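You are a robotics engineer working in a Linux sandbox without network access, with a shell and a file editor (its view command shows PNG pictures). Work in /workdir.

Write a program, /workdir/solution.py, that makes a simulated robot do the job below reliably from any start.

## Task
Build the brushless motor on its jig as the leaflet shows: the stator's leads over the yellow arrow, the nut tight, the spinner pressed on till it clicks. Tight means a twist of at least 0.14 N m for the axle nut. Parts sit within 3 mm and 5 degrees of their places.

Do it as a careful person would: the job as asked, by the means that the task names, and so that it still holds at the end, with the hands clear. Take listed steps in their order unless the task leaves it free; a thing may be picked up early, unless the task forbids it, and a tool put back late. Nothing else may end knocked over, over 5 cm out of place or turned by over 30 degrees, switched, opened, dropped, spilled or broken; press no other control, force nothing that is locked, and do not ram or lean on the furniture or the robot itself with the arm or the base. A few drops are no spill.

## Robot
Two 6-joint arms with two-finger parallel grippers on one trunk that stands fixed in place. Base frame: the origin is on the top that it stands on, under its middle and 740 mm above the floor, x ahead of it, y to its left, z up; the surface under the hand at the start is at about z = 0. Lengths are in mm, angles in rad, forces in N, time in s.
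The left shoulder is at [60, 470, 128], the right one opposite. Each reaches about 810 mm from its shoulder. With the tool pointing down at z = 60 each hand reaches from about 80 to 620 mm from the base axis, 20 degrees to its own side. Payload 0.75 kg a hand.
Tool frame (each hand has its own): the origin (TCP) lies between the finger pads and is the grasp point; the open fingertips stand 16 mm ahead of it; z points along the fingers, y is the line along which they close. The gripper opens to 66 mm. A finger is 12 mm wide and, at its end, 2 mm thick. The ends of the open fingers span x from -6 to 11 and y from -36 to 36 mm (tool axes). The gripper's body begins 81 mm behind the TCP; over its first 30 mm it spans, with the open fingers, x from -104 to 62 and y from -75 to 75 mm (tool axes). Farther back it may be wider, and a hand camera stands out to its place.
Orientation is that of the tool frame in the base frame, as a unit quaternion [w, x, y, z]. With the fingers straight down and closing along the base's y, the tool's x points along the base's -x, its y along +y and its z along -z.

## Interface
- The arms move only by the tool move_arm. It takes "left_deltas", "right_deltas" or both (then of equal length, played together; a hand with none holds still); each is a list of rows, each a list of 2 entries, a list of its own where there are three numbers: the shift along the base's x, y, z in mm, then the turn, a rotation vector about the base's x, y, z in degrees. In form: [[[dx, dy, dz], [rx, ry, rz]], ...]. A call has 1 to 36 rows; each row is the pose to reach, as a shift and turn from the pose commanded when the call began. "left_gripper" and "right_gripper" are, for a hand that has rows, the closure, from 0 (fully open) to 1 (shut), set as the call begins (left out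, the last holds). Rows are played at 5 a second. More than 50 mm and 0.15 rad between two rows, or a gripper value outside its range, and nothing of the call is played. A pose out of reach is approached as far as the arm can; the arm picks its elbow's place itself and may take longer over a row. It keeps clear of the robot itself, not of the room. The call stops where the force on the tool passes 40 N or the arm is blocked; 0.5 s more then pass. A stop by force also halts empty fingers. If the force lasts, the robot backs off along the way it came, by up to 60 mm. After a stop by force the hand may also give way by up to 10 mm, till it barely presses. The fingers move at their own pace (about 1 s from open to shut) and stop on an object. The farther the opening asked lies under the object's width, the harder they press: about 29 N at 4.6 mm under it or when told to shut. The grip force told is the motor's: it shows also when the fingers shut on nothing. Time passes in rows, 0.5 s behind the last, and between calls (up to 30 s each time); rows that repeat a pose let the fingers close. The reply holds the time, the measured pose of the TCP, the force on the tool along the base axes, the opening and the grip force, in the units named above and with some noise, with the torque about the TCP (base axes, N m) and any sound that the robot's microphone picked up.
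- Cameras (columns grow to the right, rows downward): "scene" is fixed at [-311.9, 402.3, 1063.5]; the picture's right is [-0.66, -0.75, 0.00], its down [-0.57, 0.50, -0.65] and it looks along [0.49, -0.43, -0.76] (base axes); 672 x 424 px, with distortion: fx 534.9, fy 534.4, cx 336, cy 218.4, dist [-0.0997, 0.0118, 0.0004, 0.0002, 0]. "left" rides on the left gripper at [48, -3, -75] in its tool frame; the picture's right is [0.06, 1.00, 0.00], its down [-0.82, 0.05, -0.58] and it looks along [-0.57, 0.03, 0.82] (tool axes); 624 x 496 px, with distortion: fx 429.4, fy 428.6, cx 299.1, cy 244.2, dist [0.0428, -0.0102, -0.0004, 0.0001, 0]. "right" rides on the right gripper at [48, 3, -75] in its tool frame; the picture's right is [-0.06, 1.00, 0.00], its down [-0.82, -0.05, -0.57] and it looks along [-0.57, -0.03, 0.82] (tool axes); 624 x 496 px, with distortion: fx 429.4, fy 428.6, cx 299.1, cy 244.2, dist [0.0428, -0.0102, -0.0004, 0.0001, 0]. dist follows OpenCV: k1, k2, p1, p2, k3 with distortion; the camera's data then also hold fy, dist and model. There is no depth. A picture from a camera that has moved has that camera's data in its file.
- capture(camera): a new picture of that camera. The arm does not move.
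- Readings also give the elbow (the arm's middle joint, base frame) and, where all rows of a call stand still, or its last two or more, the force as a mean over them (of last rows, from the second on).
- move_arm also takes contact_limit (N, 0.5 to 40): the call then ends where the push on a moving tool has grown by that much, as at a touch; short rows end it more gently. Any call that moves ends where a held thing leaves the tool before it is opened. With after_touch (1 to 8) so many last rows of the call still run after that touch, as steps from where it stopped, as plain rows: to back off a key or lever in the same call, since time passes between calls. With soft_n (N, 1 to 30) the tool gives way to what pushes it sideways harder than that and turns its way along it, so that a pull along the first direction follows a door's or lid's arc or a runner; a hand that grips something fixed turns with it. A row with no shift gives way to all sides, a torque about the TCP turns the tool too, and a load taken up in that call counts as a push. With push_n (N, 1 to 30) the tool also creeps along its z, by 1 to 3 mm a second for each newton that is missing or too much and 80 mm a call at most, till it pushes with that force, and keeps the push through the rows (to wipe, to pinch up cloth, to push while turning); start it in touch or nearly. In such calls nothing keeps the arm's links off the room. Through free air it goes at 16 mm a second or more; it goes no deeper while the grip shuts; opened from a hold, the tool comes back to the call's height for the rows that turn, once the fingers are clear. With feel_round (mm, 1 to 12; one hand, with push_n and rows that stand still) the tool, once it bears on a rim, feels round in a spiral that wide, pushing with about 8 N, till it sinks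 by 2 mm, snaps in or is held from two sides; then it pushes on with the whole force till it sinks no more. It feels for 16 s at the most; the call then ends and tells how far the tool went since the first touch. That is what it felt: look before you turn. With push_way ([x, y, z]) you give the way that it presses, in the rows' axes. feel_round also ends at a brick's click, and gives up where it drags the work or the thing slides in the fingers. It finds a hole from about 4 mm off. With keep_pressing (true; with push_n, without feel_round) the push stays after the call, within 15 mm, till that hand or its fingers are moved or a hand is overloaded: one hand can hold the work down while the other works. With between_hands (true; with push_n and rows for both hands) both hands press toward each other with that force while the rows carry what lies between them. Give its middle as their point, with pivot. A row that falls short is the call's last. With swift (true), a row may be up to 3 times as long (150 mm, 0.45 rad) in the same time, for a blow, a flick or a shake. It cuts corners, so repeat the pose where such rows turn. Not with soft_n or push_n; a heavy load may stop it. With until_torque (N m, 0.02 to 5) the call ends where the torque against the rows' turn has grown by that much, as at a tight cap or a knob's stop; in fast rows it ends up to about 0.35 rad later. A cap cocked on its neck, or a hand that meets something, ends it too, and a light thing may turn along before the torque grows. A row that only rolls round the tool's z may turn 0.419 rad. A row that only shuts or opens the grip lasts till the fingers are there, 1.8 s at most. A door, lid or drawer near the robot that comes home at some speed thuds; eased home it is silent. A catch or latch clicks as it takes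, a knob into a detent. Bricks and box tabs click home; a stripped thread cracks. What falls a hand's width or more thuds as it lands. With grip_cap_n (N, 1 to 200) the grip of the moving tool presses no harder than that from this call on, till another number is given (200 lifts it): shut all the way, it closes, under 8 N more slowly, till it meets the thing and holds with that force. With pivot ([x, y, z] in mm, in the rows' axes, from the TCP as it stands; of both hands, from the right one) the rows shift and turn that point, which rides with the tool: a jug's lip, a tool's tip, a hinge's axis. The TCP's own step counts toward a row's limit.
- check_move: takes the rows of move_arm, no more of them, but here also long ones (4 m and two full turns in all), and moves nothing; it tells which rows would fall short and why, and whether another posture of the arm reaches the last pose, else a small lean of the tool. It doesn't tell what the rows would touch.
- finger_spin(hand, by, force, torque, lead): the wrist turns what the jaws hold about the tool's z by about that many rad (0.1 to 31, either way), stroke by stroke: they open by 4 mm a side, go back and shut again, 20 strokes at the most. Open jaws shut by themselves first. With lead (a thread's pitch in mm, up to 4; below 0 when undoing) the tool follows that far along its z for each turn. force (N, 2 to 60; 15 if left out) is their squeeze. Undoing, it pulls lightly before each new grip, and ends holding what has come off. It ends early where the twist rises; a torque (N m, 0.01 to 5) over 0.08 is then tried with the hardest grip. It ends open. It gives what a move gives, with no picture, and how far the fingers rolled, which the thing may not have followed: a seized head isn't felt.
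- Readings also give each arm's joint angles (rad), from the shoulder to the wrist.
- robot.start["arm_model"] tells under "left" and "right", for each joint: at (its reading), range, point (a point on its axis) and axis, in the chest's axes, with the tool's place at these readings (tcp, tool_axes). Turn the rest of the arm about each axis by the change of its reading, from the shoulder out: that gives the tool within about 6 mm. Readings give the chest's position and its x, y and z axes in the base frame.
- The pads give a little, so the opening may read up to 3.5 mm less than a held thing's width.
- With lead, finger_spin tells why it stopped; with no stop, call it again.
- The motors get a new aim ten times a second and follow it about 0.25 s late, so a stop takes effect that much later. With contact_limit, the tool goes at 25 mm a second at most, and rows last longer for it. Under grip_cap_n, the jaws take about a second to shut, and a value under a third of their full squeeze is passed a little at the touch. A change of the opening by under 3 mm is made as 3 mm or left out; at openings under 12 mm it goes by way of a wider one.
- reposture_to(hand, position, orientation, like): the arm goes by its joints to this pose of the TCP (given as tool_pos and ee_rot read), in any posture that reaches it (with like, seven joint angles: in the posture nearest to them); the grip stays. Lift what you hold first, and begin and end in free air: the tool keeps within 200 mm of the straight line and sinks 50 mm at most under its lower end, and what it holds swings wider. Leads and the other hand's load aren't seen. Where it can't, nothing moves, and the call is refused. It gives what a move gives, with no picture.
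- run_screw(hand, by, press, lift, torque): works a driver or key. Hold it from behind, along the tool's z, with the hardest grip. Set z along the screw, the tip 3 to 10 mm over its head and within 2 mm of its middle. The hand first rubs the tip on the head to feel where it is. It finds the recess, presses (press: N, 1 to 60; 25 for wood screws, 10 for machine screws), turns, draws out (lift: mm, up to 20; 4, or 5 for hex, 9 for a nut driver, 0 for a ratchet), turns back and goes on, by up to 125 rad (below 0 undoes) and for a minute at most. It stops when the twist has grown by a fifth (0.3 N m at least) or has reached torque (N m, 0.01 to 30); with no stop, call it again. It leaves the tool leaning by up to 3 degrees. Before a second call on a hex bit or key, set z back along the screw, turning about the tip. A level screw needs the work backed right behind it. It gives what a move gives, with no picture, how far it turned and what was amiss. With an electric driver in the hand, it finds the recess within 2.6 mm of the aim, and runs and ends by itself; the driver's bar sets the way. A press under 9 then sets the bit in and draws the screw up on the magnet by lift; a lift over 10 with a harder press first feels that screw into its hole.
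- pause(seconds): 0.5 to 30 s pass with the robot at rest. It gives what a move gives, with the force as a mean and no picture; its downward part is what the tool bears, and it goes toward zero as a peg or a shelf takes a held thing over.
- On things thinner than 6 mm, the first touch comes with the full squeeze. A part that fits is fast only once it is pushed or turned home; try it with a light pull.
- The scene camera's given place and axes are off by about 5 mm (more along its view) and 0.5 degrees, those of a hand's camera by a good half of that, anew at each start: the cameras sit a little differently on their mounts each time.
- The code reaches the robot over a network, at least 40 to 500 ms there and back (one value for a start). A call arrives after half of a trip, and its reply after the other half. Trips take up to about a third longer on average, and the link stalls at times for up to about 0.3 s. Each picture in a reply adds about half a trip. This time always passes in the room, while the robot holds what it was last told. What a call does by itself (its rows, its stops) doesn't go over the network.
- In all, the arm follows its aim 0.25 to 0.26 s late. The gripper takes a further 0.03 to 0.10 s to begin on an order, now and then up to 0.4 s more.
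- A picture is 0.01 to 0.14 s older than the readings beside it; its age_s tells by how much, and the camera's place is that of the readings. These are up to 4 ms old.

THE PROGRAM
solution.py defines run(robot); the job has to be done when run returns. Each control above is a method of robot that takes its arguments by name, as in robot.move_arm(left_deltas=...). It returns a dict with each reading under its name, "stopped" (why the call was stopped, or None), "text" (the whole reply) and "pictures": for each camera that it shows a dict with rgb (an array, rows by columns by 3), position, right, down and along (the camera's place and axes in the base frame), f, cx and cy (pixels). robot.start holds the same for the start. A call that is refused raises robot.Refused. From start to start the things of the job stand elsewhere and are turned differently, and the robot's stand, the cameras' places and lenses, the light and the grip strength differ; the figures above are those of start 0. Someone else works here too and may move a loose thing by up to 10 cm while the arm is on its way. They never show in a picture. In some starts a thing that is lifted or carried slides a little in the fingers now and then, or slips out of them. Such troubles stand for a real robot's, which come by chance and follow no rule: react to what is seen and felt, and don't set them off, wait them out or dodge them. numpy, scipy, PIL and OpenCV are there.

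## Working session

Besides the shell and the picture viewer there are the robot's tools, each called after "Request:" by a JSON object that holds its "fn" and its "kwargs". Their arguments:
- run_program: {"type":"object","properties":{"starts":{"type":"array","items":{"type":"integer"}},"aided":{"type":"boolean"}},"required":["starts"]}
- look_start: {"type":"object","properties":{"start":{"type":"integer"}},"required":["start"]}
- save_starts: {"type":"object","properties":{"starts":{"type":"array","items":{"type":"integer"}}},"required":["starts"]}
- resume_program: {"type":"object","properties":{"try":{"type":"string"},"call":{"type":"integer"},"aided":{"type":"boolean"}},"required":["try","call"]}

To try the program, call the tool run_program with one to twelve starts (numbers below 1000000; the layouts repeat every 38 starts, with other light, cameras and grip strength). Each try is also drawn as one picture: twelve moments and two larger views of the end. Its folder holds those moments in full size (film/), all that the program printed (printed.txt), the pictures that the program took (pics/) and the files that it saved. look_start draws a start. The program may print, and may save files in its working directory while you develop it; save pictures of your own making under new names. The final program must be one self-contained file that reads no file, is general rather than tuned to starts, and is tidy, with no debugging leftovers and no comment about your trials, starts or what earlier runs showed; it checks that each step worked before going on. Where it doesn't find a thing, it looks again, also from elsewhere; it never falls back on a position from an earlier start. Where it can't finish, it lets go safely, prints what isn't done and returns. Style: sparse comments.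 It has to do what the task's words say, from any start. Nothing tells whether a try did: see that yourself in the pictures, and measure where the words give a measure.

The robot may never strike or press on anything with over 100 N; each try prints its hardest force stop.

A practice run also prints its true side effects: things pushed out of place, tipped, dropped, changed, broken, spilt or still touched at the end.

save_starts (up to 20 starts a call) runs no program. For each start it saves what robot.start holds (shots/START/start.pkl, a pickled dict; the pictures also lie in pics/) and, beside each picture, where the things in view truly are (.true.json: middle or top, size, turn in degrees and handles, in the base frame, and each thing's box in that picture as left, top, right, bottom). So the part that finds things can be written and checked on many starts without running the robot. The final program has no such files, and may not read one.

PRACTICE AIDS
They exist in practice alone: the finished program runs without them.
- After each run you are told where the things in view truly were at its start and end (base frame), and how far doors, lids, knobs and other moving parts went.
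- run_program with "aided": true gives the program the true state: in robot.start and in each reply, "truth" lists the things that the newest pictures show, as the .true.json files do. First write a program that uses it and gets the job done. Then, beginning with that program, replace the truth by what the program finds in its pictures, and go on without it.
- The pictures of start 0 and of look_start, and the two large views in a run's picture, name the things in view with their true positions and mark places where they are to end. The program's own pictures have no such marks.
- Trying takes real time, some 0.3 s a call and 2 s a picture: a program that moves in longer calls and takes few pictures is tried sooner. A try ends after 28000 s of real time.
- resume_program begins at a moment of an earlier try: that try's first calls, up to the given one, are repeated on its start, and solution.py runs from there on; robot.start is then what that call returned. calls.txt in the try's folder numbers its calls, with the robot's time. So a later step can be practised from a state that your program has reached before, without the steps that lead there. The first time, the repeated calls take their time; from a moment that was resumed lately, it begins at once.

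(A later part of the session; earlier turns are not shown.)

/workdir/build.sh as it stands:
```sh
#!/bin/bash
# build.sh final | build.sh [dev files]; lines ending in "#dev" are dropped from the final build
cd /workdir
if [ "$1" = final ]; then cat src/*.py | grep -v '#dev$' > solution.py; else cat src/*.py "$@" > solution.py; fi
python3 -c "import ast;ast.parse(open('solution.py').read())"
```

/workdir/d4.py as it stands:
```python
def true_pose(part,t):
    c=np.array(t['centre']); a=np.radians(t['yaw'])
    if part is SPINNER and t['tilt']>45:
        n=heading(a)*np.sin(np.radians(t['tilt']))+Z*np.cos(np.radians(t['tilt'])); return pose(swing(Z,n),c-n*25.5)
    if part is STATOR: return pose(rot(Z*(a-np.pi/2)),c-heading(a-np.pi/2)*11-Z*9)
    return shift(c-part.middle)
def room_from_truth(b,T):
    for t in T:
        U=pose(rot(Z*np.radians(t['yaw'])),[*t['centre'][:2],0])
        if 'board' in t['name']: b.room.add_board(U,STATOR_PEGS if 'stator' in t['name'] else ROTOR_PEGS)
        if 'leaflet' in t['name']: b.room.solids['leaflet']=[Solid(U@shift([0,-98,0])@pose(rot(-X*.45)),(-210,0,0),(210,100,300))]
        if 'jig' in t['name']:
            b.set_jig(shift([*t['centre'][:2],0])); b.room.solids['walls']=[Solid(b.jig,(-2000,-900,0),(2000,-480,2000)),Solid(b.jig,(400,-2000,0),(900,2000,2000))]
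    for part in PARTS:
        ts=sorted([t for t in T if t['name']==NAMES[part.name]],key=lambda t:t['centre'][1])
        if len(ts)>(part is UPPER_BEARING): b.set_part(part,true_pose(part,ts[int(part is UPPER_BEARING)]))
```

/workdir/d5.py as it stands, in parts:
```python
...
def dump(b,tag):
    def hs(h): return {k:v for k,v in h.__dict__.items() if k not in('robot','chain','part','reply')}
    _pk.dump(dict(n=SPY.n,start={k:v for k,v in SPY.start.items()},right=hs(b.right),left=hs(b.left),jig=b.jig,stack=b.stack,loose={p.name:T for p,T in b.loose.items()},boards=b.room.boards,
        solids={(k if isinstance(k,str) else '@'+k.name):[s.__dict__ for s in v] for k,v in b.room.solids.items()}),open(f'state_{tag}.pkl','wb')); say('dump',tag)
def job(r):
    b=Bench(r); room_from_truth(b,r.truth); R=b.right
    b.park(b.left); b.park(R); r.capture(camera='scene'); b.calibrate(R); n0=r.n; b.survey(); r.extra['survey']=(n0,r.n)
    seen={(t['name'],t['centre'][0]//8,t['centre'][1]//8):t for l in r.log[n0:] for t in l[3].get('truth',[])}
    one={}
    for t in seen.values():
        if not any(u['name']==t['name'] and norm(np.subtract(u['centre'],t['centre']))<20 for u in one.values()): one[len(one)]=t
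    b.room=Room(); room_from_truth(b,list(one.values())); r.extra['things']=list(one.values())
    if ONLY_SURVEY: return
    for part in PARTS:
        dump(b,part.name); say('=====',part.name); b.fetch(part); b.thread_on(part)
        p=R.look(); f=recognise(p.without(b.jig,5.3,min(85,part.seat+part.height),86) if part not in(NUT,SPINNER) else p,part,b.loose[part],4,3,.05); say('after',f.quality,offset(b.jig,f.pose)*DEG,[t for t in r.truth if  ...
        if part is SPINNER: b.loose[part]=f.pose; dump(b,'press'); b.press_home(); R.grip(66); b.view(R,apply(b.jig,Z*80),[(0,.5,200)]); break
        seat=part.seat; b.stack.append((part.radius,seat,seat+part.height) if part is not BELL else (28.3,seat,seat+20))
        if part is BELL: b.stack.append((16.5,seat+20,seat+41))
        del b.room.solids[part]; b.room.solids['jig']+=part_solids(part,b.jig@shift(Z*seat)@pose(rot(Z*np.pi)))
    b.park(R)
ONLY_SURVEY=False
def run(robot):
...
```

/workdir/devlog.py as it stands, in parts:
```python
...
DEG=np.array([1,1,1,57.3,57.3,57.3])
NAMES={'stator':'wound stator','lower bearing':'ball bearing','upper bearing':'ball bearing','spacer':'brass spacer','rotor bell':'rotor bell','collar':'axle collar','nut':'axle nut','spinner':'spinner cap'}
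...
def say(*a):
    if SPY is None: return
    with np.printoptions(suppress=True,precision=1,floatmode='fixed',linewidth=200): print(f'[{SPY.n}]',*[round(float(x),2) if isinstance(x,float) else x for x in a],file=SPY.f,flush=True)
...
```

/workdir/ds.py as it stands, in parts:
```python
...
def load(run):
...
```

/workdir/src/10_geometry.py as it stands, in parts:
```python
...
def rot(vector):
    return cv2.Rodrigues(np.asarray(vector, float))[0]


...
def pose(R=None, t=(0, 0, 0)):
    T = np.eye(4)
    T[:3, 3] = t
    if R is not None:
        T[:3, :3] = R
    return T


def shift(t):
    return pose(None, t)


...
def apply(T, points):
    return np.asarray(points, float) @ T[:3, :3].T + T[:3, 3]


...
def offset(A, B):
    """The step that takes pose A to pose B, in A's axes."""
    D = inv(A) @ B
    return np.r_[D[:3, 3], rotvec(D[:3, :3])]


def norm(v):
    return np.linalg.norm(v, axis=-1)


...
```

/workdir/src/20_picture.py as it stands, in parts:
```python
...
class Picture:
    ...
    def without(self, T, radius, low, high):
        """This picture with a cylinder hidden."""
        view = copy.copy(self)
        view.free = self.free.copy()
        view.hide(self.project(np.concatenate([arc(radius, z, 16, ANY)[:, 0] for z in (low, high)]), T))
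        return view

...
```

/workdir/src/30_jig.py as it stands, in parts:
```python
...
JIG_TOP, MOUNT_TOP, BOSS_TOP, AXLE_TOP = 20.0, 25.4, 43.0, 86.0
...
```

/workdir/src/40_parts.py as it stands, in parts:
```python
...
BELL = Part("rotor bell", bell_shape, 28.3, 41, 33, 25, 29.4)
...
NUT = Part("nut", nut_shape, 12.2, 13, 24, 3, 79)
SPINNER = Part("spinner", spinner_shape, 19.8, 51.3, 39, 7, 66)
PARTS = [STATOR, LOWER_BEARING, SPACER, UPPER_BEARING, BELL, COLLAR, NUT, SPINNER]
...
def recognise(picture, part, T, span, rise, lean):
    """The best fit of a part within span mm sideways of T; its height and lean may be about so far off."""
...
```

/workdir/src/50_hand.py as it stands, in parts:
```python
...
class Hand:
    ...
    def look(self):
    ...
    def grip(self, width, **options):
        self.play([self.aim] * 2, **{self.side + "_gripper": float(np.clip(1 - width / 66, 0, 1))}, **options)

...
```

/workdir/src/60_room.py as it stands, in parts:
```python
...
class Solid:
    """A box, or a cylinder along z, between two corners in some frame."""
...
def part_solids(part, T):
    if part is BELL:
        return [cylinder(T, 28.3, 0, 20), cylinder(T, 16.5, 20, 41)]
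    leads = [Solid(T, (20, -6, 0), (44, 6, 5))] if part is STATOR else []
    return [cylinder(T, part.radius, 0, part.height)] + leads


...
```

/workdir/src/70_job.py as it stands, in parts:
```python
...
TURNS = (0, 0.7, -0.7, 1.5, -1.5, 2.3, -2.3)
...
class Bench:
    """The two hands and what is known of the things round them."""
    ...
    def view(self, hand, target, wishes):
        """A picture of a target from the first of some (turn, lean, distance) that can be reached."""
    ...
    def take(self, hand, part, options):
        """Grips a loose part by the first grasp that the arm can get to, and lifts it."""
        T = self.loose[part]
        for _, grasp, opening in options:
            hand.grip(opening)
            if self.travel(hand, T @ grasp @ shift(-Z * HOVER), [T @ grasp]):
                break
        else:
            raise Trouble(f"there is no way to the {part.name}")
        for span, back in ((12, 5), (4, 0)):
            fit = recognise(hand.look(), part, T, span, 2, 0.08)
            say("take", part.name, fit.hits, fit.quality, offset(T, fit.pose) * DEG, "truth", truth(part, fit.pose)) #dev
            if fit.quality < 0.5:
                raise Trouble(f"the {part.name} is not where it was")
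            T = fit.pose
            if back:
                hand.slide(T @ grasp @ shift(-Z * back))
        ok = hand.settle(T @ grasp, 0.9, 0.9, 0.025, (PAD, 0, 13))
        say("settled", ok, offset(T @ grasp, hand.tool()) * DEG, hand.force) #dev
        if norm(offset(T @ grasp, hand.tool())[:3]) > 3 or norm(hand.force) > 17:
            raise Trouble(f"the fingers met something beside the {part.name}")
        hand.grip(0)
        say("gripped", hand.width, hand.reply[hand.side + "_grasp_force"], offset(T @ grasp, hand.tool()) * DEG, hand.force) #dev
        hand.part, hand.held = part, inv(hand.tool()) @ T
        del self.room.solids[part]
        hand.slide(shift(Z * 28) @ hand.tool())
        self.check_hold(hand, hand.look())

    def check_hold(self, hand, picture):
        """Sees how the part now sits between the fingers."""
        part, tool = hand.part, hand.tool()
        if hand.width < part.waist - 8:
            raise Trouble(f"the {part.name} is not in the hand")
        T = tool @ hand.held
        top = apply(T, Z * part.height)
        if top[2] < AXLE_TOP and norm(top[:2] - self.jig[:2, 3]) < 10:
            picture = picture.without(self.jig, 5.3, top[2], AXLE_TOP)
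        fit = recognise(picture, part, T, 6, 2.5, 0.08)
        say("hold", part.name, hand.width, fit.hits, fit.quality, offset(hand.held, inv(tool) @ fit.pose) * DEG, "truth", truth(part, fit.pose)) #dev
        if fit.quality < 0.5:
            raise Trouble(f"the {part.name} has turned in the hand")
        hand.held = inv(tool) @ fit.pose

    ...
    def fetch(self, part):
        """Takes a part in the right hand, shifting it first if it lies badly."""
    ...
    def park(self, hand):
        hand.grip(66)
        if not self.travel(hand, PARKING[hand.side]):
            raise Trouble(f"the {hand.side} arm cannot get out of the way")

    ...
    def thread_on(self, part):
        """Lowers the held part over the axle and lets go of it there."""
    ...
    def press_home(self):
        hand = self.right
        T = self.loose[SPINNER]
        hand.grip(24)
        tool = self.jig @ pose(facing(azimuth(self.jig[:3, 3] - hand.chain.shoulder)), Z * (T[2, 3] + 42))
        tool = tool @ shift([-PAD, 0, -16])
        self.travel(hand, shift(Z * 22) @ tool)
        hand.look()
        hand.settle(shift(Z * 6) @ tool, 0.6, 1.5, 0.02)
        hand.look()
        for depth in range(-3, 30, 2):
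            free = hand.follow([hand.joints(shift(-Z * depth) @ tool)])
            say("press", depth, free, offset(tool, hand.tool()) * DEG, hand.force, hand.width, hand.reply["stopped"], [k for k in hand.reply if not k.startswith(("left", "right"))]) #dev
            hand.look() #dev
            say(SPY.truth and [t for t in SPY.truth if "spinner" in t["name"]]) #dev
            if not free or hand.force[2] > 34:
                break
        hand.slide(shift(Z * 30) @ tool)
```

View /workdir/pics/m.png

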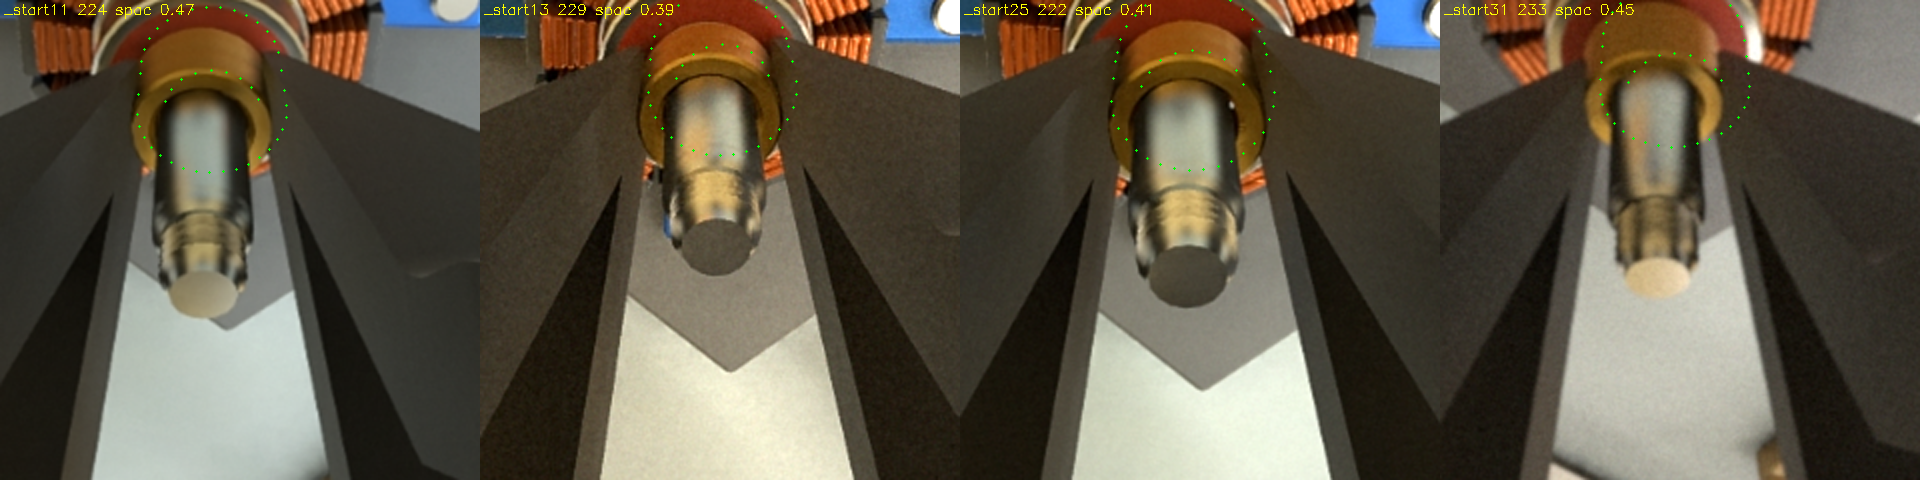

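```bash
cd /workdir && python3 - <<'EOF'
def sub(f,a,b,cnt=1):
    s=open(f).read(); assert a in s,(f,a); open(f,'w').write(s.replace(a,b,cnt))
f='src/70_job.py'
sub(f,'''        self.check_hold(hand, hand.look())
        say("at seat"''','''        hand.look() #dev
        say("at seat"''')
sub(f,'''        T = tool @ hand.held
        top = apply(T, Z * part.height)
        if top[2] < AXLE_TOP and norm(top[:2] - self.jig[:2, 3]) < 10:
            picture = picture.without(self.jig, 5.3, top[2], AXLE_TOP)
        fit = recognise(picture, part, T, 6, 2.5, 0.08)
''','''        fit = recognise(picture, part, tool @ hand.held, 6, 2.5, 0.08)
''')
s=open('d5.py').read()
a=s.index("    for part in PARTS:\n        dump"); 
s=s[:a]+'''    assemble(r,b,PARTS)
def assemble(r,b,parts):
    R=b.right
    for part in parts:
        dump(b,part.name); say('=====',part.name); b.fetch(part); b.thread_on(part)
        seat=part.seat; b.stack.append((part.radius,seat,seat+part.height) if part is not BELL else (28.3,seat,seat+20))
        if part is BELL: b.stack.append((16.5,seat+20,seat+41))
        T=b.loose[part]
        del b.room.solids[part]; b.room.solids['jig']+=part_solids(part,b.jig@shift(Z*T[2,3])@pose(rot(Z*np.pi)))
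        R.grip(66)
        for lean,turn in((.1,.5),(.5,0)):
            p=b.view(R,apply(b.jig,Z*(seat+part.height/2)),[(turn+t,lean,175) for t in TURNS])
            if p is None: say('no view'); continue
            S=b.jig@shift(Z*(seat if part is not SPINNER else T[2,3]))@pose(rot(Z*np.pi))
            f=recognise(p.without(b.jig,5.3,min(85,part.seat+part.height),86) if part not in(NUT,SPINNER) else p,part,S,2,3,.05); say('after',f.hits,f.quality,offset(b.jig,f.pose)*DEG,[t for t in r.truth if t['name']==NAMES[part.name]])
        if part is SPINNER: b.loose[part]=f.pose; dump(b,'press'); b.press_home(); R.grip(66); b.view(R,apply(b.jig,Z*80),[(0,.5,200)]); break
    b.park(R)
def restore(r,run,tag):
    d=_pk.load(open(f'/workdir/runs/{run}/state_{tag}.pkl','rb')); now=r.start; r.start=d['start']; r.n=d['n']; b=Bench(r); by={p.name:p for p in PARTS}
    for h in(b.right,b.left): h.__dict__.update(d[h.side]); h.reply=now
    b.jig=d['jig']; b.stack=d['stack']; b.loose={by[k]:T for k,T in d['loose'].items()}; b.room.boards=d['boards']; b.room.solids={}
    for k,v in d['solids'].items():
        L=[]
        for x in v: o=Solid.__new__(Solid); o.__dict__.update(x); L.append(o)
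        b.room.solids[by[k[1:]] if k[0]=='@' else k]=L
    return b
'''+s[s.index("ONLY_SURVEY=False"):]
open('d5.py','w').write(s)
EOF
./build.sh devlog.py d4.py d5.py; cut -c1-170 runs/013_start25/dev.txt | sed -n 48,110p
```

```text
[119] ===== stator
[122] travel right [196.7  64.1 116.0] 30 True [-8.6  3.5  0.9] None
[123] locate stator 84 1.0 [-0.3 -0.5 -1.2] T16/17
[123] grasps [(3.7, 22, 61), (3.8, 21, 61), (4.0, 21, 61), (4.3, 22, 61), (4.8, 15, 61), (4.9, 30, 61), (5.0, 29, 61), (5.2, 29, 61), (5.2, 14, 61), (5.8, 22, 61), (6.1, 
[126] travel right [162.6  59.4  63.9] 9 True [ 2.2 -4.0 -5.2] None
[127] take stator 84 0.95 [-0.7 -0.8  0.0  0.1  0.3 -0.1] truth [-0.4  0.6 -1.4] T17/17
[129] take stator 78 0.89 [-0.1 -0.3 -0.0 -0.0 -0.0  0.0] truth [-0.5  0.9 -1.5] T16/17
[132] settled True [ 0.5  0.4  0.4  0.1 -0.2  0.0] [-2.7 -7.5 -1.0]
[133] gripped 45.0 26.0 [-0.1  0.7  0.2  0.1 -0.4 -0.3] [-0.2 -3.6 -0.7]
[135] hold stator 45.0 68 0.85 [ 0.2 -0.3  0.7 -0.1  0.4  0.4] truth [-0.3  1.1 -1.1] T17/17
[137] travel right [ 329.3 -155.0  123.7] 15 True [ 0.3 -1.6  3.3] None
[138] hold stator 44.5 69 0.91 [ 0.1 -0.7 -0.3  0.5 -0.3 -2.4] truth [-0.6  2.  -1.1] T0/1
[138] jig 18 0.86 [-0.1 -0.3 -0.3 -0.0  0.0  0.1]
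[138] miss [-0.4  0.5 12.9  0.3  0.2 -2.4]
[142] hold stator 44.5 69 0.91 [-0.0  0.5  0.2  0.1 -0.1  0.1] truth [-0.4  0.7 -1. ] T0/0
[142] jig 23 0.82 [-0.2  0.2 -0.6 -0.1 -0.2 -0.1]
[142] miss [ 0.1  0.5  0.6 -0.5 -0.3  0.3]
[143] down 58.18 True [-0.6  1.6 57.1 -0.0  0.1  0.3] [-0.7 -1.6  0.7] 44.5 None
[144] down 51.18 True [-0.6 -0.5 52.3 -0.2  0.3  0.5] [1.4 0.1 3.0] 44.5 None
[145] down 44.18 True [-0.3 -0.4 44.0 -0.2  0.4  0.1] [1.1 0.1 2.9] 44.5 None
[146] down 37.18 True [-0.9  0.1 37.0  0.2  0.0 -0.1] [1.6 0.4 2.3] 44.5 None
[147] down 30.18 True [-0.1  0.4 31.5  0.1  0.0  0.0] [ 0.5 -0.6  1.8] 44.5 None
[148] down 23.18 True [ 0.6  0.2 23.7  0.1 -0.1  0.0] [1.5 0.6 2.7] 44.5 None
[149] down 16.18 True [-0.1 -0.5 16.5 -0.1  0.1  0.0] [1.1 1.3 2.7] 44.5 None
[150] down 9.18 True [-0.4 -1.3  9.1  0.0 -0.1 -0.5] [1.5 0.9 2.5] 44.5 None
[151] down 5.68 True [-0.3 -1.2  7.3 -0.1  0.0 -0.2] [2.0 2.7 2.9] 44.5 None
[152] down 2.18 True [-0.3 -1.4  2.4 -0.1  0.2  0.1] [3.3 3.0 3.8] 44.5 None
[153] down -1.0 True [-0.3 -1.4  1.0 -0.3  0.3  0.0] [4.2 2.9 3.0] 44.5 None
[154] hold stator 44.5 58 0.89 [-0.1 -0.9 -0.3 -0.3  0.1 -0.3] truth [-0.3  2.3 -0.7] T1/1
[154] at seat 0.95 [ -0.2   2.4  25.4  -0.7  -0.8 179.7]
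[157] after 0.87 [  -0.1    1.1   24.2    0.0    1.3 -180.0] [{'name': 'wound stator', 'centre': [319.0, -150.0, 34.0], 'size': [44.0, 66.0, 18.0], 'yaw': -90.0, 'tilt': 
[157] dump lower bearing
[157] ===== lower bearing
[160] travel right [202.6  10.3 124.0] 13 True [-7.7  2.3 -4.2] None
[161] locate lower bearing 60 1.0 [ 0.1 -0.   0.2] T0/0
[161] grasps [(0.2, 0, 41), (0.2, 0, 41), (0.2, 0, 41), (0.2, 0, 41), (0.2, 0, 41), (0.2, 0, 41), (0.2, 0, 41), (0.2, 0, 41), (0.3, 7, 41), (0.3, 7, 41), (0.3, 7, 41), (0
[164] travel right [214.4  52.9  73.7] 3 True [-0.1 -0.9 -0.8] None
[165] take lower bearing 60 1.0 [-0.2 -0.4  0.2  0.2 -0.1  0.0] truth [-0.1 -0.4  0.4] T1/0
[167] take lower bearing 60 1.0 [-0.5 -0.0  0.2 -0.1 -0.0  0.0] truth [-0.6 -0.4  0.6] T1/0
[170] settled True [-0.1 -0.0 -0.8 -0.5 -0.1 -0.0] [1.5 4.2 2.4]
[171] gripped 24.5 25.7 [-0.0 -0.7 -0.4 -0.2 -0.2 -0.0] [2.2 6.9 5.7]
[173] hold lower bearing 24.5 51 1.0 [ 0.6 -0.6  0.3 -0.3 -0.0  0.0] truth [-0.9 -0.7  0.5] T1/1
[175] travel right [ 332.4 -147.0  118.6] 11 True [3.7 0.5 3.0] None
[176] hold lower bearing 24.5 51 1.0 [-0.0 -0.0  0.1 -0.0  0.0  0.0] truth [-0.6 -0.6  0.6] T0/0
[176] jig 66 0.97 [ 0.3 -0.1 -0.6 -0.0 -0.0  0.1]
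[176] miss [ 2.9  1.3 13.2  0.5  0.1  0.2]
[180] hold lower bearing 24.5 51 1.0 [ 0.0  0.0 -0.0  0.0  0.0 -0.0] truth [-0.8 -0.3  0.5] T1/0
[180] jig 55 1.0 [ 0.2  0.2 -1.0  0.1  0.1  0.1]
[180] miss [-0.1  0.6  0.5  0.5 -0.5 -0.3]
[181] down 40.49 True [-0.5 -1.2 39.5  0.0 -0.1 -0.2] [1.1 1.1 4.2] 24.5 None
[182] down 33.49 True [-0.6 -1.6 31.6 -0.3  0.2  0.3] [-0.1  0.5  3.4] 24.5 None
[183] down 26.49 True [-0.2 -0.7 24.8 -0.3  0.2  0.3] [0.6 0.0 3.6] 24.5 None
[184] down 19.49 True [-0.1 -0.8 18.4  0.2  0.1 -0.0] [1.3 1.7 3.3] 24.5 None
[185] down 12.49 True [ 0.1 -0.5 13.2 -0.0 -0.1 -0.1] [0.1 0.7 3.8] 24.5 None
[186] down 5.49 True [-0.1 -0.7  5.1 -0.1  0.0 -0.1] [0.5 0.0 2.6] 24.5 None
[187] down 1.99 True [-0.3 -0.7  2.3 -0.1  0.1 -0.1] [-2.3 -2.3  4.4] 24.5 None
[188] down -1.0 True [-0.2 -0.4  1.9 -0.1  0.1 -0.1] [-2.4 -3.2 11.1] 24.5 None
[189] hold lower bearing 24.5 33 1.0 [ 0.0  0.0  0.2  0.3 -0.3 -0.0] truth [0.  0.2 0.8] T0/0
[189] at seat 1.86 [  0.0   0.2  43.8   0.2  -0.1 -14.9]
[192] after 1.0 [ -0.1  -0.2  43.9   0.2  -0.1 -14.9] [{'name': 'ball bearing', 'centre': [269.0, 138.0, 23.0], 'size': [25.0, 25.0, 8.0], 'yaw': -122.0, 'tilt': 0, 'foot
[192] dump spacer
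[192] ===== spacer
[195] travel right [275.9 -38.3 125.0] 8 True [-1.5  1.5 -0.5] None
```

Request:
{"fn": "run_program", "kwargs": {"starts": [11,13,25,31], "aided": true}}

```text
start 11: the program ran to its end; ended at 885 s after 418 calls; force stops 0; side effects: none; picture: runs/014_start11/film.png
truly, at the start (base frame, mm): wound stator middle [216.0, -142.0, 9.0], turned -73.0 degrees; ball bearing middle [261.0, 91.0, 23.0], turned -72.0 degrees; ball bearing middle [293.0, -9.0, 23.0], turned -72.0 degrees; brass spacer middle [383.0, 19.0, 24.0], turned -72.0 degrees; rotor bell middle [200.0, -379.0, 21.0], turned 63.0 degrees; axle collar middle [322.0, -337.0, 22.0], turned -95.0 degrees; axle nut middle [400.0, -254.0, 7.0], turned -173.0 degrees; spinner cap middle [294.0, -505.0, 19.0], turned 61.0 degrees; stator parts board middle [330.0, 55.0, 17.0], turned -72.0 degrees; motor jig middle [330.0, -150.0, 43.0], turned -90.0 degrees; rotor parts board middle [373.0, -386.0, 17.0], turned -95.0 degrees; motor leaflet middle [610.0, -203.0, 133.0], turned -91.0 degrees
truly, at the end (base frame, mm): wound stator middle [313.0, -156.0, 34.0], turned -89.0 degrees; ball bearing middle [324.0, -156.0, 64.0], turned 122.0 degrees; ball bearing middle [324.0, -156.0, 47.0], turned -32.0 degrees; brass spacer middle [324.0, -156.0, 56.0], turned 107.0 degrees; rotor bell middle [324.0, -156.0, 50.0], turned 168.0 degrees; axle nut middle [324.0, -156.0, 89.0], turned -170.0 degrees; spinner cap middle [282.0, -527.0, 19.0], turned 133.0 degrees; rotor parts board middle [373.0, -386.0, 17.0], turned -95.0 degrees; motor jig middle [324.0, -156.0, 43.0], turned -88.0 degrees; motor leaflet middle [610.0, -203.0, 133.0], turned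 -91.0 degrees

start 13: the program ran to its end; ended at 124 s after 127 calls; force stops 0; side effects: none; picture: runs/014_start13/film.png
truly, at the start (base frame, mm): wound stator middle [146.0, 32.0, 9.0], turned 46.0 degrees; ball bearing middle [222.0, 93.0, 23.0], turned -95.0 degrees; ball bearing middle [214.0, -12.0, 23.0], turned -95.0 degrees; brass spacer middle [308.0, -20.0, 24.0], turned -95.0 degrees; rotor bell middle [198.0, -250.0, 21.0], turned -166.0 degrees; axle collar middle [290.0, -280.0, 22.0], turned -91.0 degrees; axle nut middle [467.0, -89.0, 7.0], turned -27.0 degrees; spinner cap middle [417.0, -481.0, 19.0], turned 127.0 degrees; stator parts board middle [273.0, 33.0, 17.0], turned -95.0 degrees; rotor parts board middle [345.0, -325.0, 17.0], turned -91.0 degrees; motor jig middle [330.0, -150.0, 43.0], turned -90.0 degrees; motor leaflet middle [617.0, -237.0, 133.0], turned -90.0 degrees
truly, at the end (base frame, mm): wound stator middle [86.0, 89.0, 9.0], turned 47.0 degrees; ball bearing middle [222.0, 93.0, 23.0], turned -95.0 degrees; brass spacer middle [308.0, -20.0, 24.0], turned -95.0 degrees; rotor bell middle [198.0, -250.0, 21.0], turned -166.0 degrees; axle collar middle [290.0, -280.0, 22.0], turned -91.0 degrees; axle nut middle [467.0, -89.0, 7.0], turned -27.0 degrees; spinner cap middle [417.0, -481.0, 19.0], turned 127.0 degrees; stator parts board middle [273.0, 33.0, 17.0], turned -95.0 degrees; motor jig middle [330.0, -150.0, 43.0], turned -90.0 degrees; rotor parts board middle [345.0, -325.0, 17.0], turned -91.0 degrees

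start 25: the program ran to its end; ended at 750 s after 503 calls; force stops 0; side effects: none; picture: runs/014_start25/film.png
truly, at the start (base frame, mm): wound stator middle [149.0, 65.0, 15.0], turned -44.0 degrees; ball bearing middle [269.0, 138.0, 23.0], turned -122.0 degrees; ball bearing middle [213.0, 50.0, 23.0], turned -122.0 degrees; brass spacer middle [293.0, -1.0, 24.0], turned -122.0 degrees; rotor bell middle [443.0, -175.0, 21.0], turned -67.0 degrees; axle collar middle [324.0, -335.0, 22.0], turned -82.0 degrees; axle nut middle [444.0, -433.0, 19.0], turned -102.0 degrees; spinner cap middle [219.0, -211.0, 19.0], turned 160.0 degrees; stator parts board middle [286.0, 62.0, 17.0], turned -122.0 degrees; motor jig middle [330.0, -150.0, 43.0], turned -90.0 degrees; rotor parts board middle [385.0, -372.0, 17.0], turned -82.0 degrees; motor leaflet middle [610.0, -172.0, 133.0], turned -89.0 degrees
truly, at the end (base frame, mm): wound stator middle [319.0, -150.0, 34.0], turned -90.0 degrees; ball bearing middle [330.0, -150.0, 64.0], turned -154.0 degrees; brass spacer middle [330.0, -150.0, 56.0], turned -130.0 degrees; rotor bell middle [330.0, -150.0, 50.0], turned -51.0 degrees; spinner cap middle [330.0, -150.0, 90.0], turned -25.0 degrees; rotor parts board middle [385.0, -372.0, 17.0], turned -82.0 degrees; motor jig middle [330.0, -150.0, 43.0], turned -90.0 degrees; motor leaflet middle [610.0, -172.0, 133.0], turned -89.0 degrees

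start 31: the program ran to its end; ended at 378 s after 268 calls; force stops 0; side effects: none; picture: runs/014_start31/film.png
truly, at the start (base frame, mm): wound stator middle [205.0, -1.0, 9.0], turned 122.0 degrees; ball bearing middle [254.0, 111.0, 23.0], turned -73.0 degrees; ball bearing middle [286.0, 11.0, 23.0], turned -73.0 degrees; brass spacer middle [376.0, 40.0, 24.0], turned -73.0 degrees; rotor bell middle [204.0, -342.0, 21.0], turned 84.0 degrees; axle collar middle [295.0, -295.0, 22.0], turned -90.0 degrees; axle nut middle [376.0, -284.0, 19.0], turned 158.0 degrees; spinner cap middle [244.0, -475.0, 19.0], turned 73.0 degrees; rotor parts board middle [350.0, -340.0, 17.0], turned -90.0 degrees; motor jig middle [330.0, -150.0, 43.0], turned -90.0 degrees; motor leaflet middle [582.0, -60.0, 133.0], turned -94.0 degrees
truly, at the end (base frame, mm): wound stator middle [321.0, -151.0, 47.0], turned -91.0 degrees; ball bearing middle [254.0, 111.0, 23.0], turned -73.0 degrees; ball bearing middle [491.0, -526.0, 4.0], turned -163.0 degrees; brass spacer middle [376.0, 39.0, 24.0], turned -73.0 degrees; rotor bell middle [204.0, -342.0, 21.0], turned 84.0 degrees; axle collar middle [295.0, -295.0, 22.0], turned -90.0 degrees; axle nut middle [376.0, -284.0, 19.0], turned 158.0 degrees; spinner cap middle [244.0, -475.0, 19.0], turned 73.0 degrees; rotor parts board middle [350.0, -340.0, 17.0], turned -90.0 degrees; motor jig middle [330.0, -150.0, 43.0], turned -90.0 degrees; stator parts board middle [323.0, 75.0, 17.0], turned -73.0 degrees
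```

```bash
cd /workdir; sed -n '/===== nut/,$p' runs/014_start25/dev.txt | cut -c1-260
```

```text
[374] ===== nut
[377] travel right [ 403.3 -438.1  120.0] 10 True [-4.2 -2.7  0.1] None
[378] locate nut 38 0.93 [-1.  -1.6 -0.9] T0/0
[378] grasps [(0.3, 0, 39), (0.3, 0, 39), (0.3, 0, 39), (0.3, 0, 39), (0.3, 0, 39), (0.3, 0, 39), (0.3, 0, 39), (0.3, 0, 39), (0.3, 0, 39), (0.4, 0, 39), (0.4, 0, 39), (0.4, 0, 39)]
[381] travel right [ 443.0 -434.6   66.6] 3 True [-0.9  0.6 -2.1] None
[382] take nut 33 0.8 [-0.4  0.0  0.4 -0.2 -0.1  0.0] truth [-1.5 -1.5 -0.4] T0/0
[384] take nut 32 0.78 [ 0.3  0.0 -0.2  0.0  0.0 -0.0] truth [-1.1 -1.5 -0.6] T0/0
[385] settled True [-0.2 -0.1  0.3  0.1  0.0  0.1] [-1.1 -0.2  3.3]
[386] gripped 23.2 26.0 [-0.2 -0.2  0.5  0.1  0.0  0.1] [-0.9 -0.2  3.2]
[388] hold nut 23.2 25 0.93 [ 0.4 -0.2 -0.1  0.0 -0.0 -0.0] truth [-1.  -2.  -0.8] T0/0
[390] travel right [ 329.9 -150.1  118.6] 14 True [-1.1  2.3  0.4] None
[391] hold nut 23.2 22 0.85 [ 0.1  0.0  0.0  0.0 -0.0 -0.0] truth [ 0.1 -0.5  0.2] T0/0
[391] jig 47 0.98 [ 0.3 -0.3 -0.6  0.1  0.1  0.1]
[391] miss [ 1.2  3.0 11.3 -0.4  0.0 -0.4]
[405] hold nut 23.2 20 0.77 [-0.1 -0.1  0.1 -0.0  0.0  0.0] truth [-0.2 -0.   0.2] T1/1
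[405] jig 46 0.98 [ 0.3 -0.1 -0.8  0.1  0.1  0.1]
[405] miss [0.4 0.0 0.5 0.4 0.1 0.1]
[406] down 1.96 True [ 1.9 -0.9  2.7 -0.0 -0.5  0.1] [1.2 1.0 3.8] 23.2 None
[407] down -1.0 True [ 0.2  0.0  0.6 -0.1  0.0 -0.3] [ 0.7  2.0 12.8] 23.0 None
[408] at seat 0.62 [ 0.5 -0.2 84.5  0.1  0.1 44.8]
[409] spin 9.97 None [  -0.6    0.7   81.1   -0.3    0.6 -102.5]
[410] spin 6.47 None [   1.2    3.8   76.9   -1.4    1.5 -133.9]
[411] spin 4.42 None [  -2.8    2.3   73.2   -2.5    1.6 -113.1]
[412] spin 8.54 the twist at the wrist rose to the torque asked for [ 3.0 -0.3 76.2  0.1  1.7 -2.2]
[417] travel right [ 322.7 -192.2  169.2] 14 True [-0.2 -0.7  0.8] None
[418] after 38 0.88 [  0.2   0.7  78.5   0.1   0.3 180.0] [{'name': 'axle nut', 'centre': [330.0, -150.0, 86.0], 'size': [25.0, 24.0, 13.0], 'yaw': 108.0, 'tilt': 0, 'foot_top_z': [79.0, 92.0]}]
[420] travel right [ 284.5 -205.9  145.9] 7 True [-4.0 -1.4 -0.1] None
[421] after 34 0.72 [   1.1    1.0   79.1   -0.0   -0.1 -180.0] [{'name': 'axle nut', 'centre': [330.0, -150.0, 86.0], 'size': [25.0, 24.0, 13.0], 'yaw': 108.0, 'tilt': 0, 'foot_top_z': [79.0, 92.0]}]
[421] dump spinner
[421] ===== spinner
[424] travel right [ 198.5 -246.5  120.0] 6 True [ 0.4  0.5 -0.0] None
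[425] locate spinner 66 0.99 [-0.   0.8 -0.5] T91/91
[425] grasps [(7.2, 23, 54), (7.7, 16, 54), (8.0, 26, 54), (8.4, 20, 54), (8.5, 20, 54), (8.7, 23, 48), (9.2, 16, 48), (12.0, 16, 54), (12.6, 20, 54), (12.9, 20, 54), (13.5, 16, 48), (14.3, 20, 48)]
[428] travel right [ 216.5 -209.4   61.5] 15 True [2.8 3.2 1.0] None
[429] take spinner 38 0.78 [ 0.6 -0.1  1.0 -0.5  0.0 -0.6] truth [-0.9  1.4 -0. ] T91/91
[431] take spinner 44 0.94 [ 0.0  0.4  0.2 -0.3 -0.1  0.0] truth [-0.9  1.8 -0.2] T91/91
[435] settled True [ 0.0 -0.1 -0.2 -0.3  0.3 -0.3] [-0.1 -1.0 -0.8]
[436] gripped 36.8 25.7 [-0.8 -0.8  0.4 -0.2  0.6 -0.3] [ 0.4 -0.5 -0.2]
[438] hold spinner 36.8 28 0.7 [ 0.1 -1.3 -0.2 -2.2 -0.8 -0.1] truth [-1.7  1.3 -0.2] T92/91
[440] travel right [ 339.0 -153.3  119.0] 28 True [ 2.6 -2.9  2.4] None
[441] hold spinner 36.8 35 0.95 [-0.2  0.2  0.0  1.2  1.6  0.0] truth [-0.7 -1.3  2. ] T4/3
[441] jig 43 0.84 [ 0.3 -0.4  0.2  0.0  0.0  0.2]
[441] miss [ 2.4 -1.0 12.2  4.0  1.2 -1.7]
[446] hold spinner 36.8 35 0.95 [ 0.1 -0.0  0.1 -0.1 -0.0  8.6] truth [-0.5 -1.4  2.2] T0/1
[446] jig 42 0.82 [ 0.1 -0.5  0.1  0.0  0.0  0.3]
[446] miss [0.4 0.1 0.5 0.0 0.1 7.8]
[451] hold spinner 36.8 35 0.95 [ 0.0 -0.0 -0.3 -0.3 -0.8  0.0] truth [-0.9 -1.   2.2] T1/1
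[451] jig 26 0.53 [ 0.0  0.2 -0.1 -0.0  0.0  0.1]
[451] miss [ 0.6 -0.1  0.7  0.2 -1.1 -0.2]
[452] down 23.65 True [ 0.0  1.0 26.9  0.4 -0.0 -0.1] [-8.9 -4.2  0.8] 36.8 None
[453] down 16.65 True [-0.2 -0.2 16.7 -0.1 -0.0 -0.0] [2.7 2.6 3.7] 36.8 None
[454] down 9.65 True [-0.1 -0.1  9.7 -0.2  0.1 -0.0] [-1.8 -1.8  2.6] 36.8 None
[455] down 6.15 True [-0.4  0.1  5.5 -0.1  0.1 -0.1] [-0.3  0.4  3.0] 36.8 None
[456] down 2.65 True [ 0.1 -0.5  2.5 -0.1 -0.1  0.0] [-9.2 -5.2  1.8] 36.8 None
[457] down -0.85 True [ 0.0 -0.2  0.4  0.0 -0.1  0.1] [-8.9 -5.0  5.0] 36.8 None
[458] down -1.0 True [ 0.1 -0.1  0.4  0.1  0.1 -0.0] [ 2.3 -0.4  6.5] 36.8 None
[459] at seat 0.36 [ 0.3  0.4 66.4  0.1  0.1 -0.0]
[464] travel right [ 322.7 -192.2  175.4] 24 True [-2.8  2.3  3.0] None
[465] after 53 0.93 [   0.4    0.7   65.9    0.7    0.8 -171.4] [{'name': 'spinner cap', 'centre': [330.0, -149.0, 90.0], 'size': [38.0, 38.0, 51.0], 'yaw': -27.0, 'tilt': 0, 'foot_top_z': [65.0, 116.0]}]
[467] travel right [ 284.5 -205.9  152.1] 7 True [-1.1  3.0  2.4] None
[468] after 60 0.94 [  0.6   0.8  64.5  -0.0   0.5 171.4] [{'name': 'spinner cap', 'centre': [330.0, -149.0, 90.0], 'size': [38.0, 38.0, 51.0], 'yaw': -27.0, 'tilt': 0, 'foot_top_z': [65.0, 116.0]}]
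[468] dump press
[471] travel right [ 332.3 -147.2  144.5] 6 True [ 3.2 -2.1 -1.2] None
[476] press -3 True [-0.2 -1.0 -1.5  0.1  0.2  0.5] [1.4 0.7 4.5] 24.5 None ['stopped', 'text', 'time', 'chest position', 'chest axes', 'hardest press of base, trunk or arm so far', 'stops so far', 'truth', 'pictures']
[477] [{'name': 'spinner cap', 'centre': [330.0, -149.0, 90.0], 'size': [38.0, 38.0, 51.0], 'yaw': -27.0, 'tilt': 0, 'foot_top_z': [65.0, 116.0]}]
[478] press -1 True [-0.1 -0.8 -1.5  0.1 -0.1 -0.3] [5.2 5.2 4.5] 22.8 None ['stopped', 'text', 'time', 'chest position', 'chest axes', 'hardest press of base, trunk or arm so far', 'stops so far', 'truth', 'pictures']
[479] [{'name': 'spinner cap', 'centre': [331.0, -150.0, 90.0], 'size': [38.0, 38.0, 51.0], 'yaw': -25.0, 'tilt': 0, 'foot_top_z': [65.0, 116.0]}]
[480] SOUND heard snap
[480] press 1 True [-0.3 -0.7 -0.6  0.1 -0.2  0.1] [ 0.0 -0.5  7.9] 24.5 None ['stopped', 'text', 'time', 'chest position', 'chest axes', 'heard', 'hardest press of base, trunk or arm so far', 'stops so far', 'truth', 'pictures']
[481] [{'name': 'spinner cap', 'centre': [331.0, -150.0, 90.0], 'size': [38.0, 38.0, 51.0], 'yaw': -25.0, 'tilt': 0, 'foot_top_z': [64.0, 116.0]}]
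[482] press 3 True [-1.1 -0.6  0.2  0.1 -0.5 -0.1] [ 0.9  0.9 11.6] 25.2 None ['stopped', 'text', 'time', 'chest position', 'chest axes', 'hardest press of base, trunk or arm so far', 'stops so far', 'truth', 'pictures']
[483] [{'name': 'spinner cap', 'centre': [331.0, -150.0, 90.0], 'size': [38.0, 38.0, 51.0], 'yaw': -25.0, 'tilt': 0, 'foot_top_z': [64.0, 116.0]}]
[484] press 5 True [-1.1 -0.5  0.4  0.1 -0.5 -0.1] [-0.2  0.5 13.5] 25.2 None ['stopped', 'text', 'time', 'chest position', 'chest axes', 'hardest press of base, trunk or arm so far', 'stops so far', 'truth', 'pictures']
[485] [{'name': 'spinner cap', 'centre': [331.0, -150.0, 90.0], 'size': [38.0, 38.0, 51.0], 'yaw': -25.0, 'tilt': 0, 'foot_top_z': [64.0, 116.0]}]
[486] press 7 True [-1.6 -0.5  3.0 -0.0 -0.8 -0.2] [ 0.9  0.9 16.5] 27.0 None ['stopped', 'text', 'time', 'chest position', 'chest axes', 'hardest press of base, trunk or arm so far', 'stops so far', 'truth', 'pictures']
[487] [{'name': 'spinner cap', 'centre': [331.0, -150.0, 90.0], 'size': [38.0, 38.0, 51.0], 'yaw': -25.0, 'tilt': 0, 'foot_top_z': [65.0, 116.0]}]
[488] press 9 True [-1.6 -0.5  3.1 -0.0 -0.8 -0.2] [-1.1 -1.5 20.7] 27.0 None ['stopped', 'text', 'time', 'chest position', 'chest axes', 'hardest press of base, trunk or arm so far', 'stops so far', 'truth', 'pictures']
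[489] [{'name': 'spinner cap', 'centre': [331.0, -150.0, 90.0], 'size': [38.0, 38.0, 51.0], 'yaw': -25.0, 'tilt': 0, 'foot_top_z': [65.0, 116.0]}]
[490] press 11 True [-1.9 -0.5  3.5  0.0 -0.9 -0.2] [ 0.3  0.3 26.5] 27.2 None ['stopped', 'text', 'time', 'chest position', 'chest axes', 'hardest press of base, trunk or arm so far', 'stops so far', 'truth', 'pictures']
[491] [{'name': 'spinner cap', 'centre': [331.0, -150.0, 90.0], 'size': [38.0, 38.0, 51.0], 'yaw': -25.0, 'tilt': 0, 'foot_top_z': [64.0, 116.0]}]
[492] press 13 True [-2.5 -0.5  5.6  0.1 -1.1 -0.2] [ 0.8 -0.4 32.2] 28.5 None ['stopped', 'text', 'time', 'chest position', 'chest axes', 'hardest press of base, trunk or arm so far', 'stops so far', 'truth', 'pictures']
[493] [{'name': 'spinner cap', 'centre': [331.0, -150.0, 90.0], 'size': [38.0, 38.0, 51.0], 'yaw': -25.0, 'tilt': 0, 'foot_top_z': [64.0, 116.0]}]
[494] press 15 True [-2.5 -0.5  6.5  0.1 -1.3 -0.2] [-4.6 -5.4 35.4] 29.0 None ['stopped', 'text', 'time', 'chest position', 'chest axes', 'hardest press of base, trunk or arm so far', 'stops so far', 'truth', 'pictures']
[495] [{'name': 'spinner cap', 'centre': [331.0, -150.0, 90.0], 'size': [38.0, 38.0, 51.0], 'yaw': -25.0, 'tilt': 0, 'foot_top_z': [64.0, 116.0]}]
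[499] travel right [ 271.2 -221.6  154.6] 6 True [-2.2  1.3  0.3] None
[503] travel right [ 330.0 -450.0  260.0] 10 True [-0.1  2.3  4.3] None
[503] time 865.55 37.6
```

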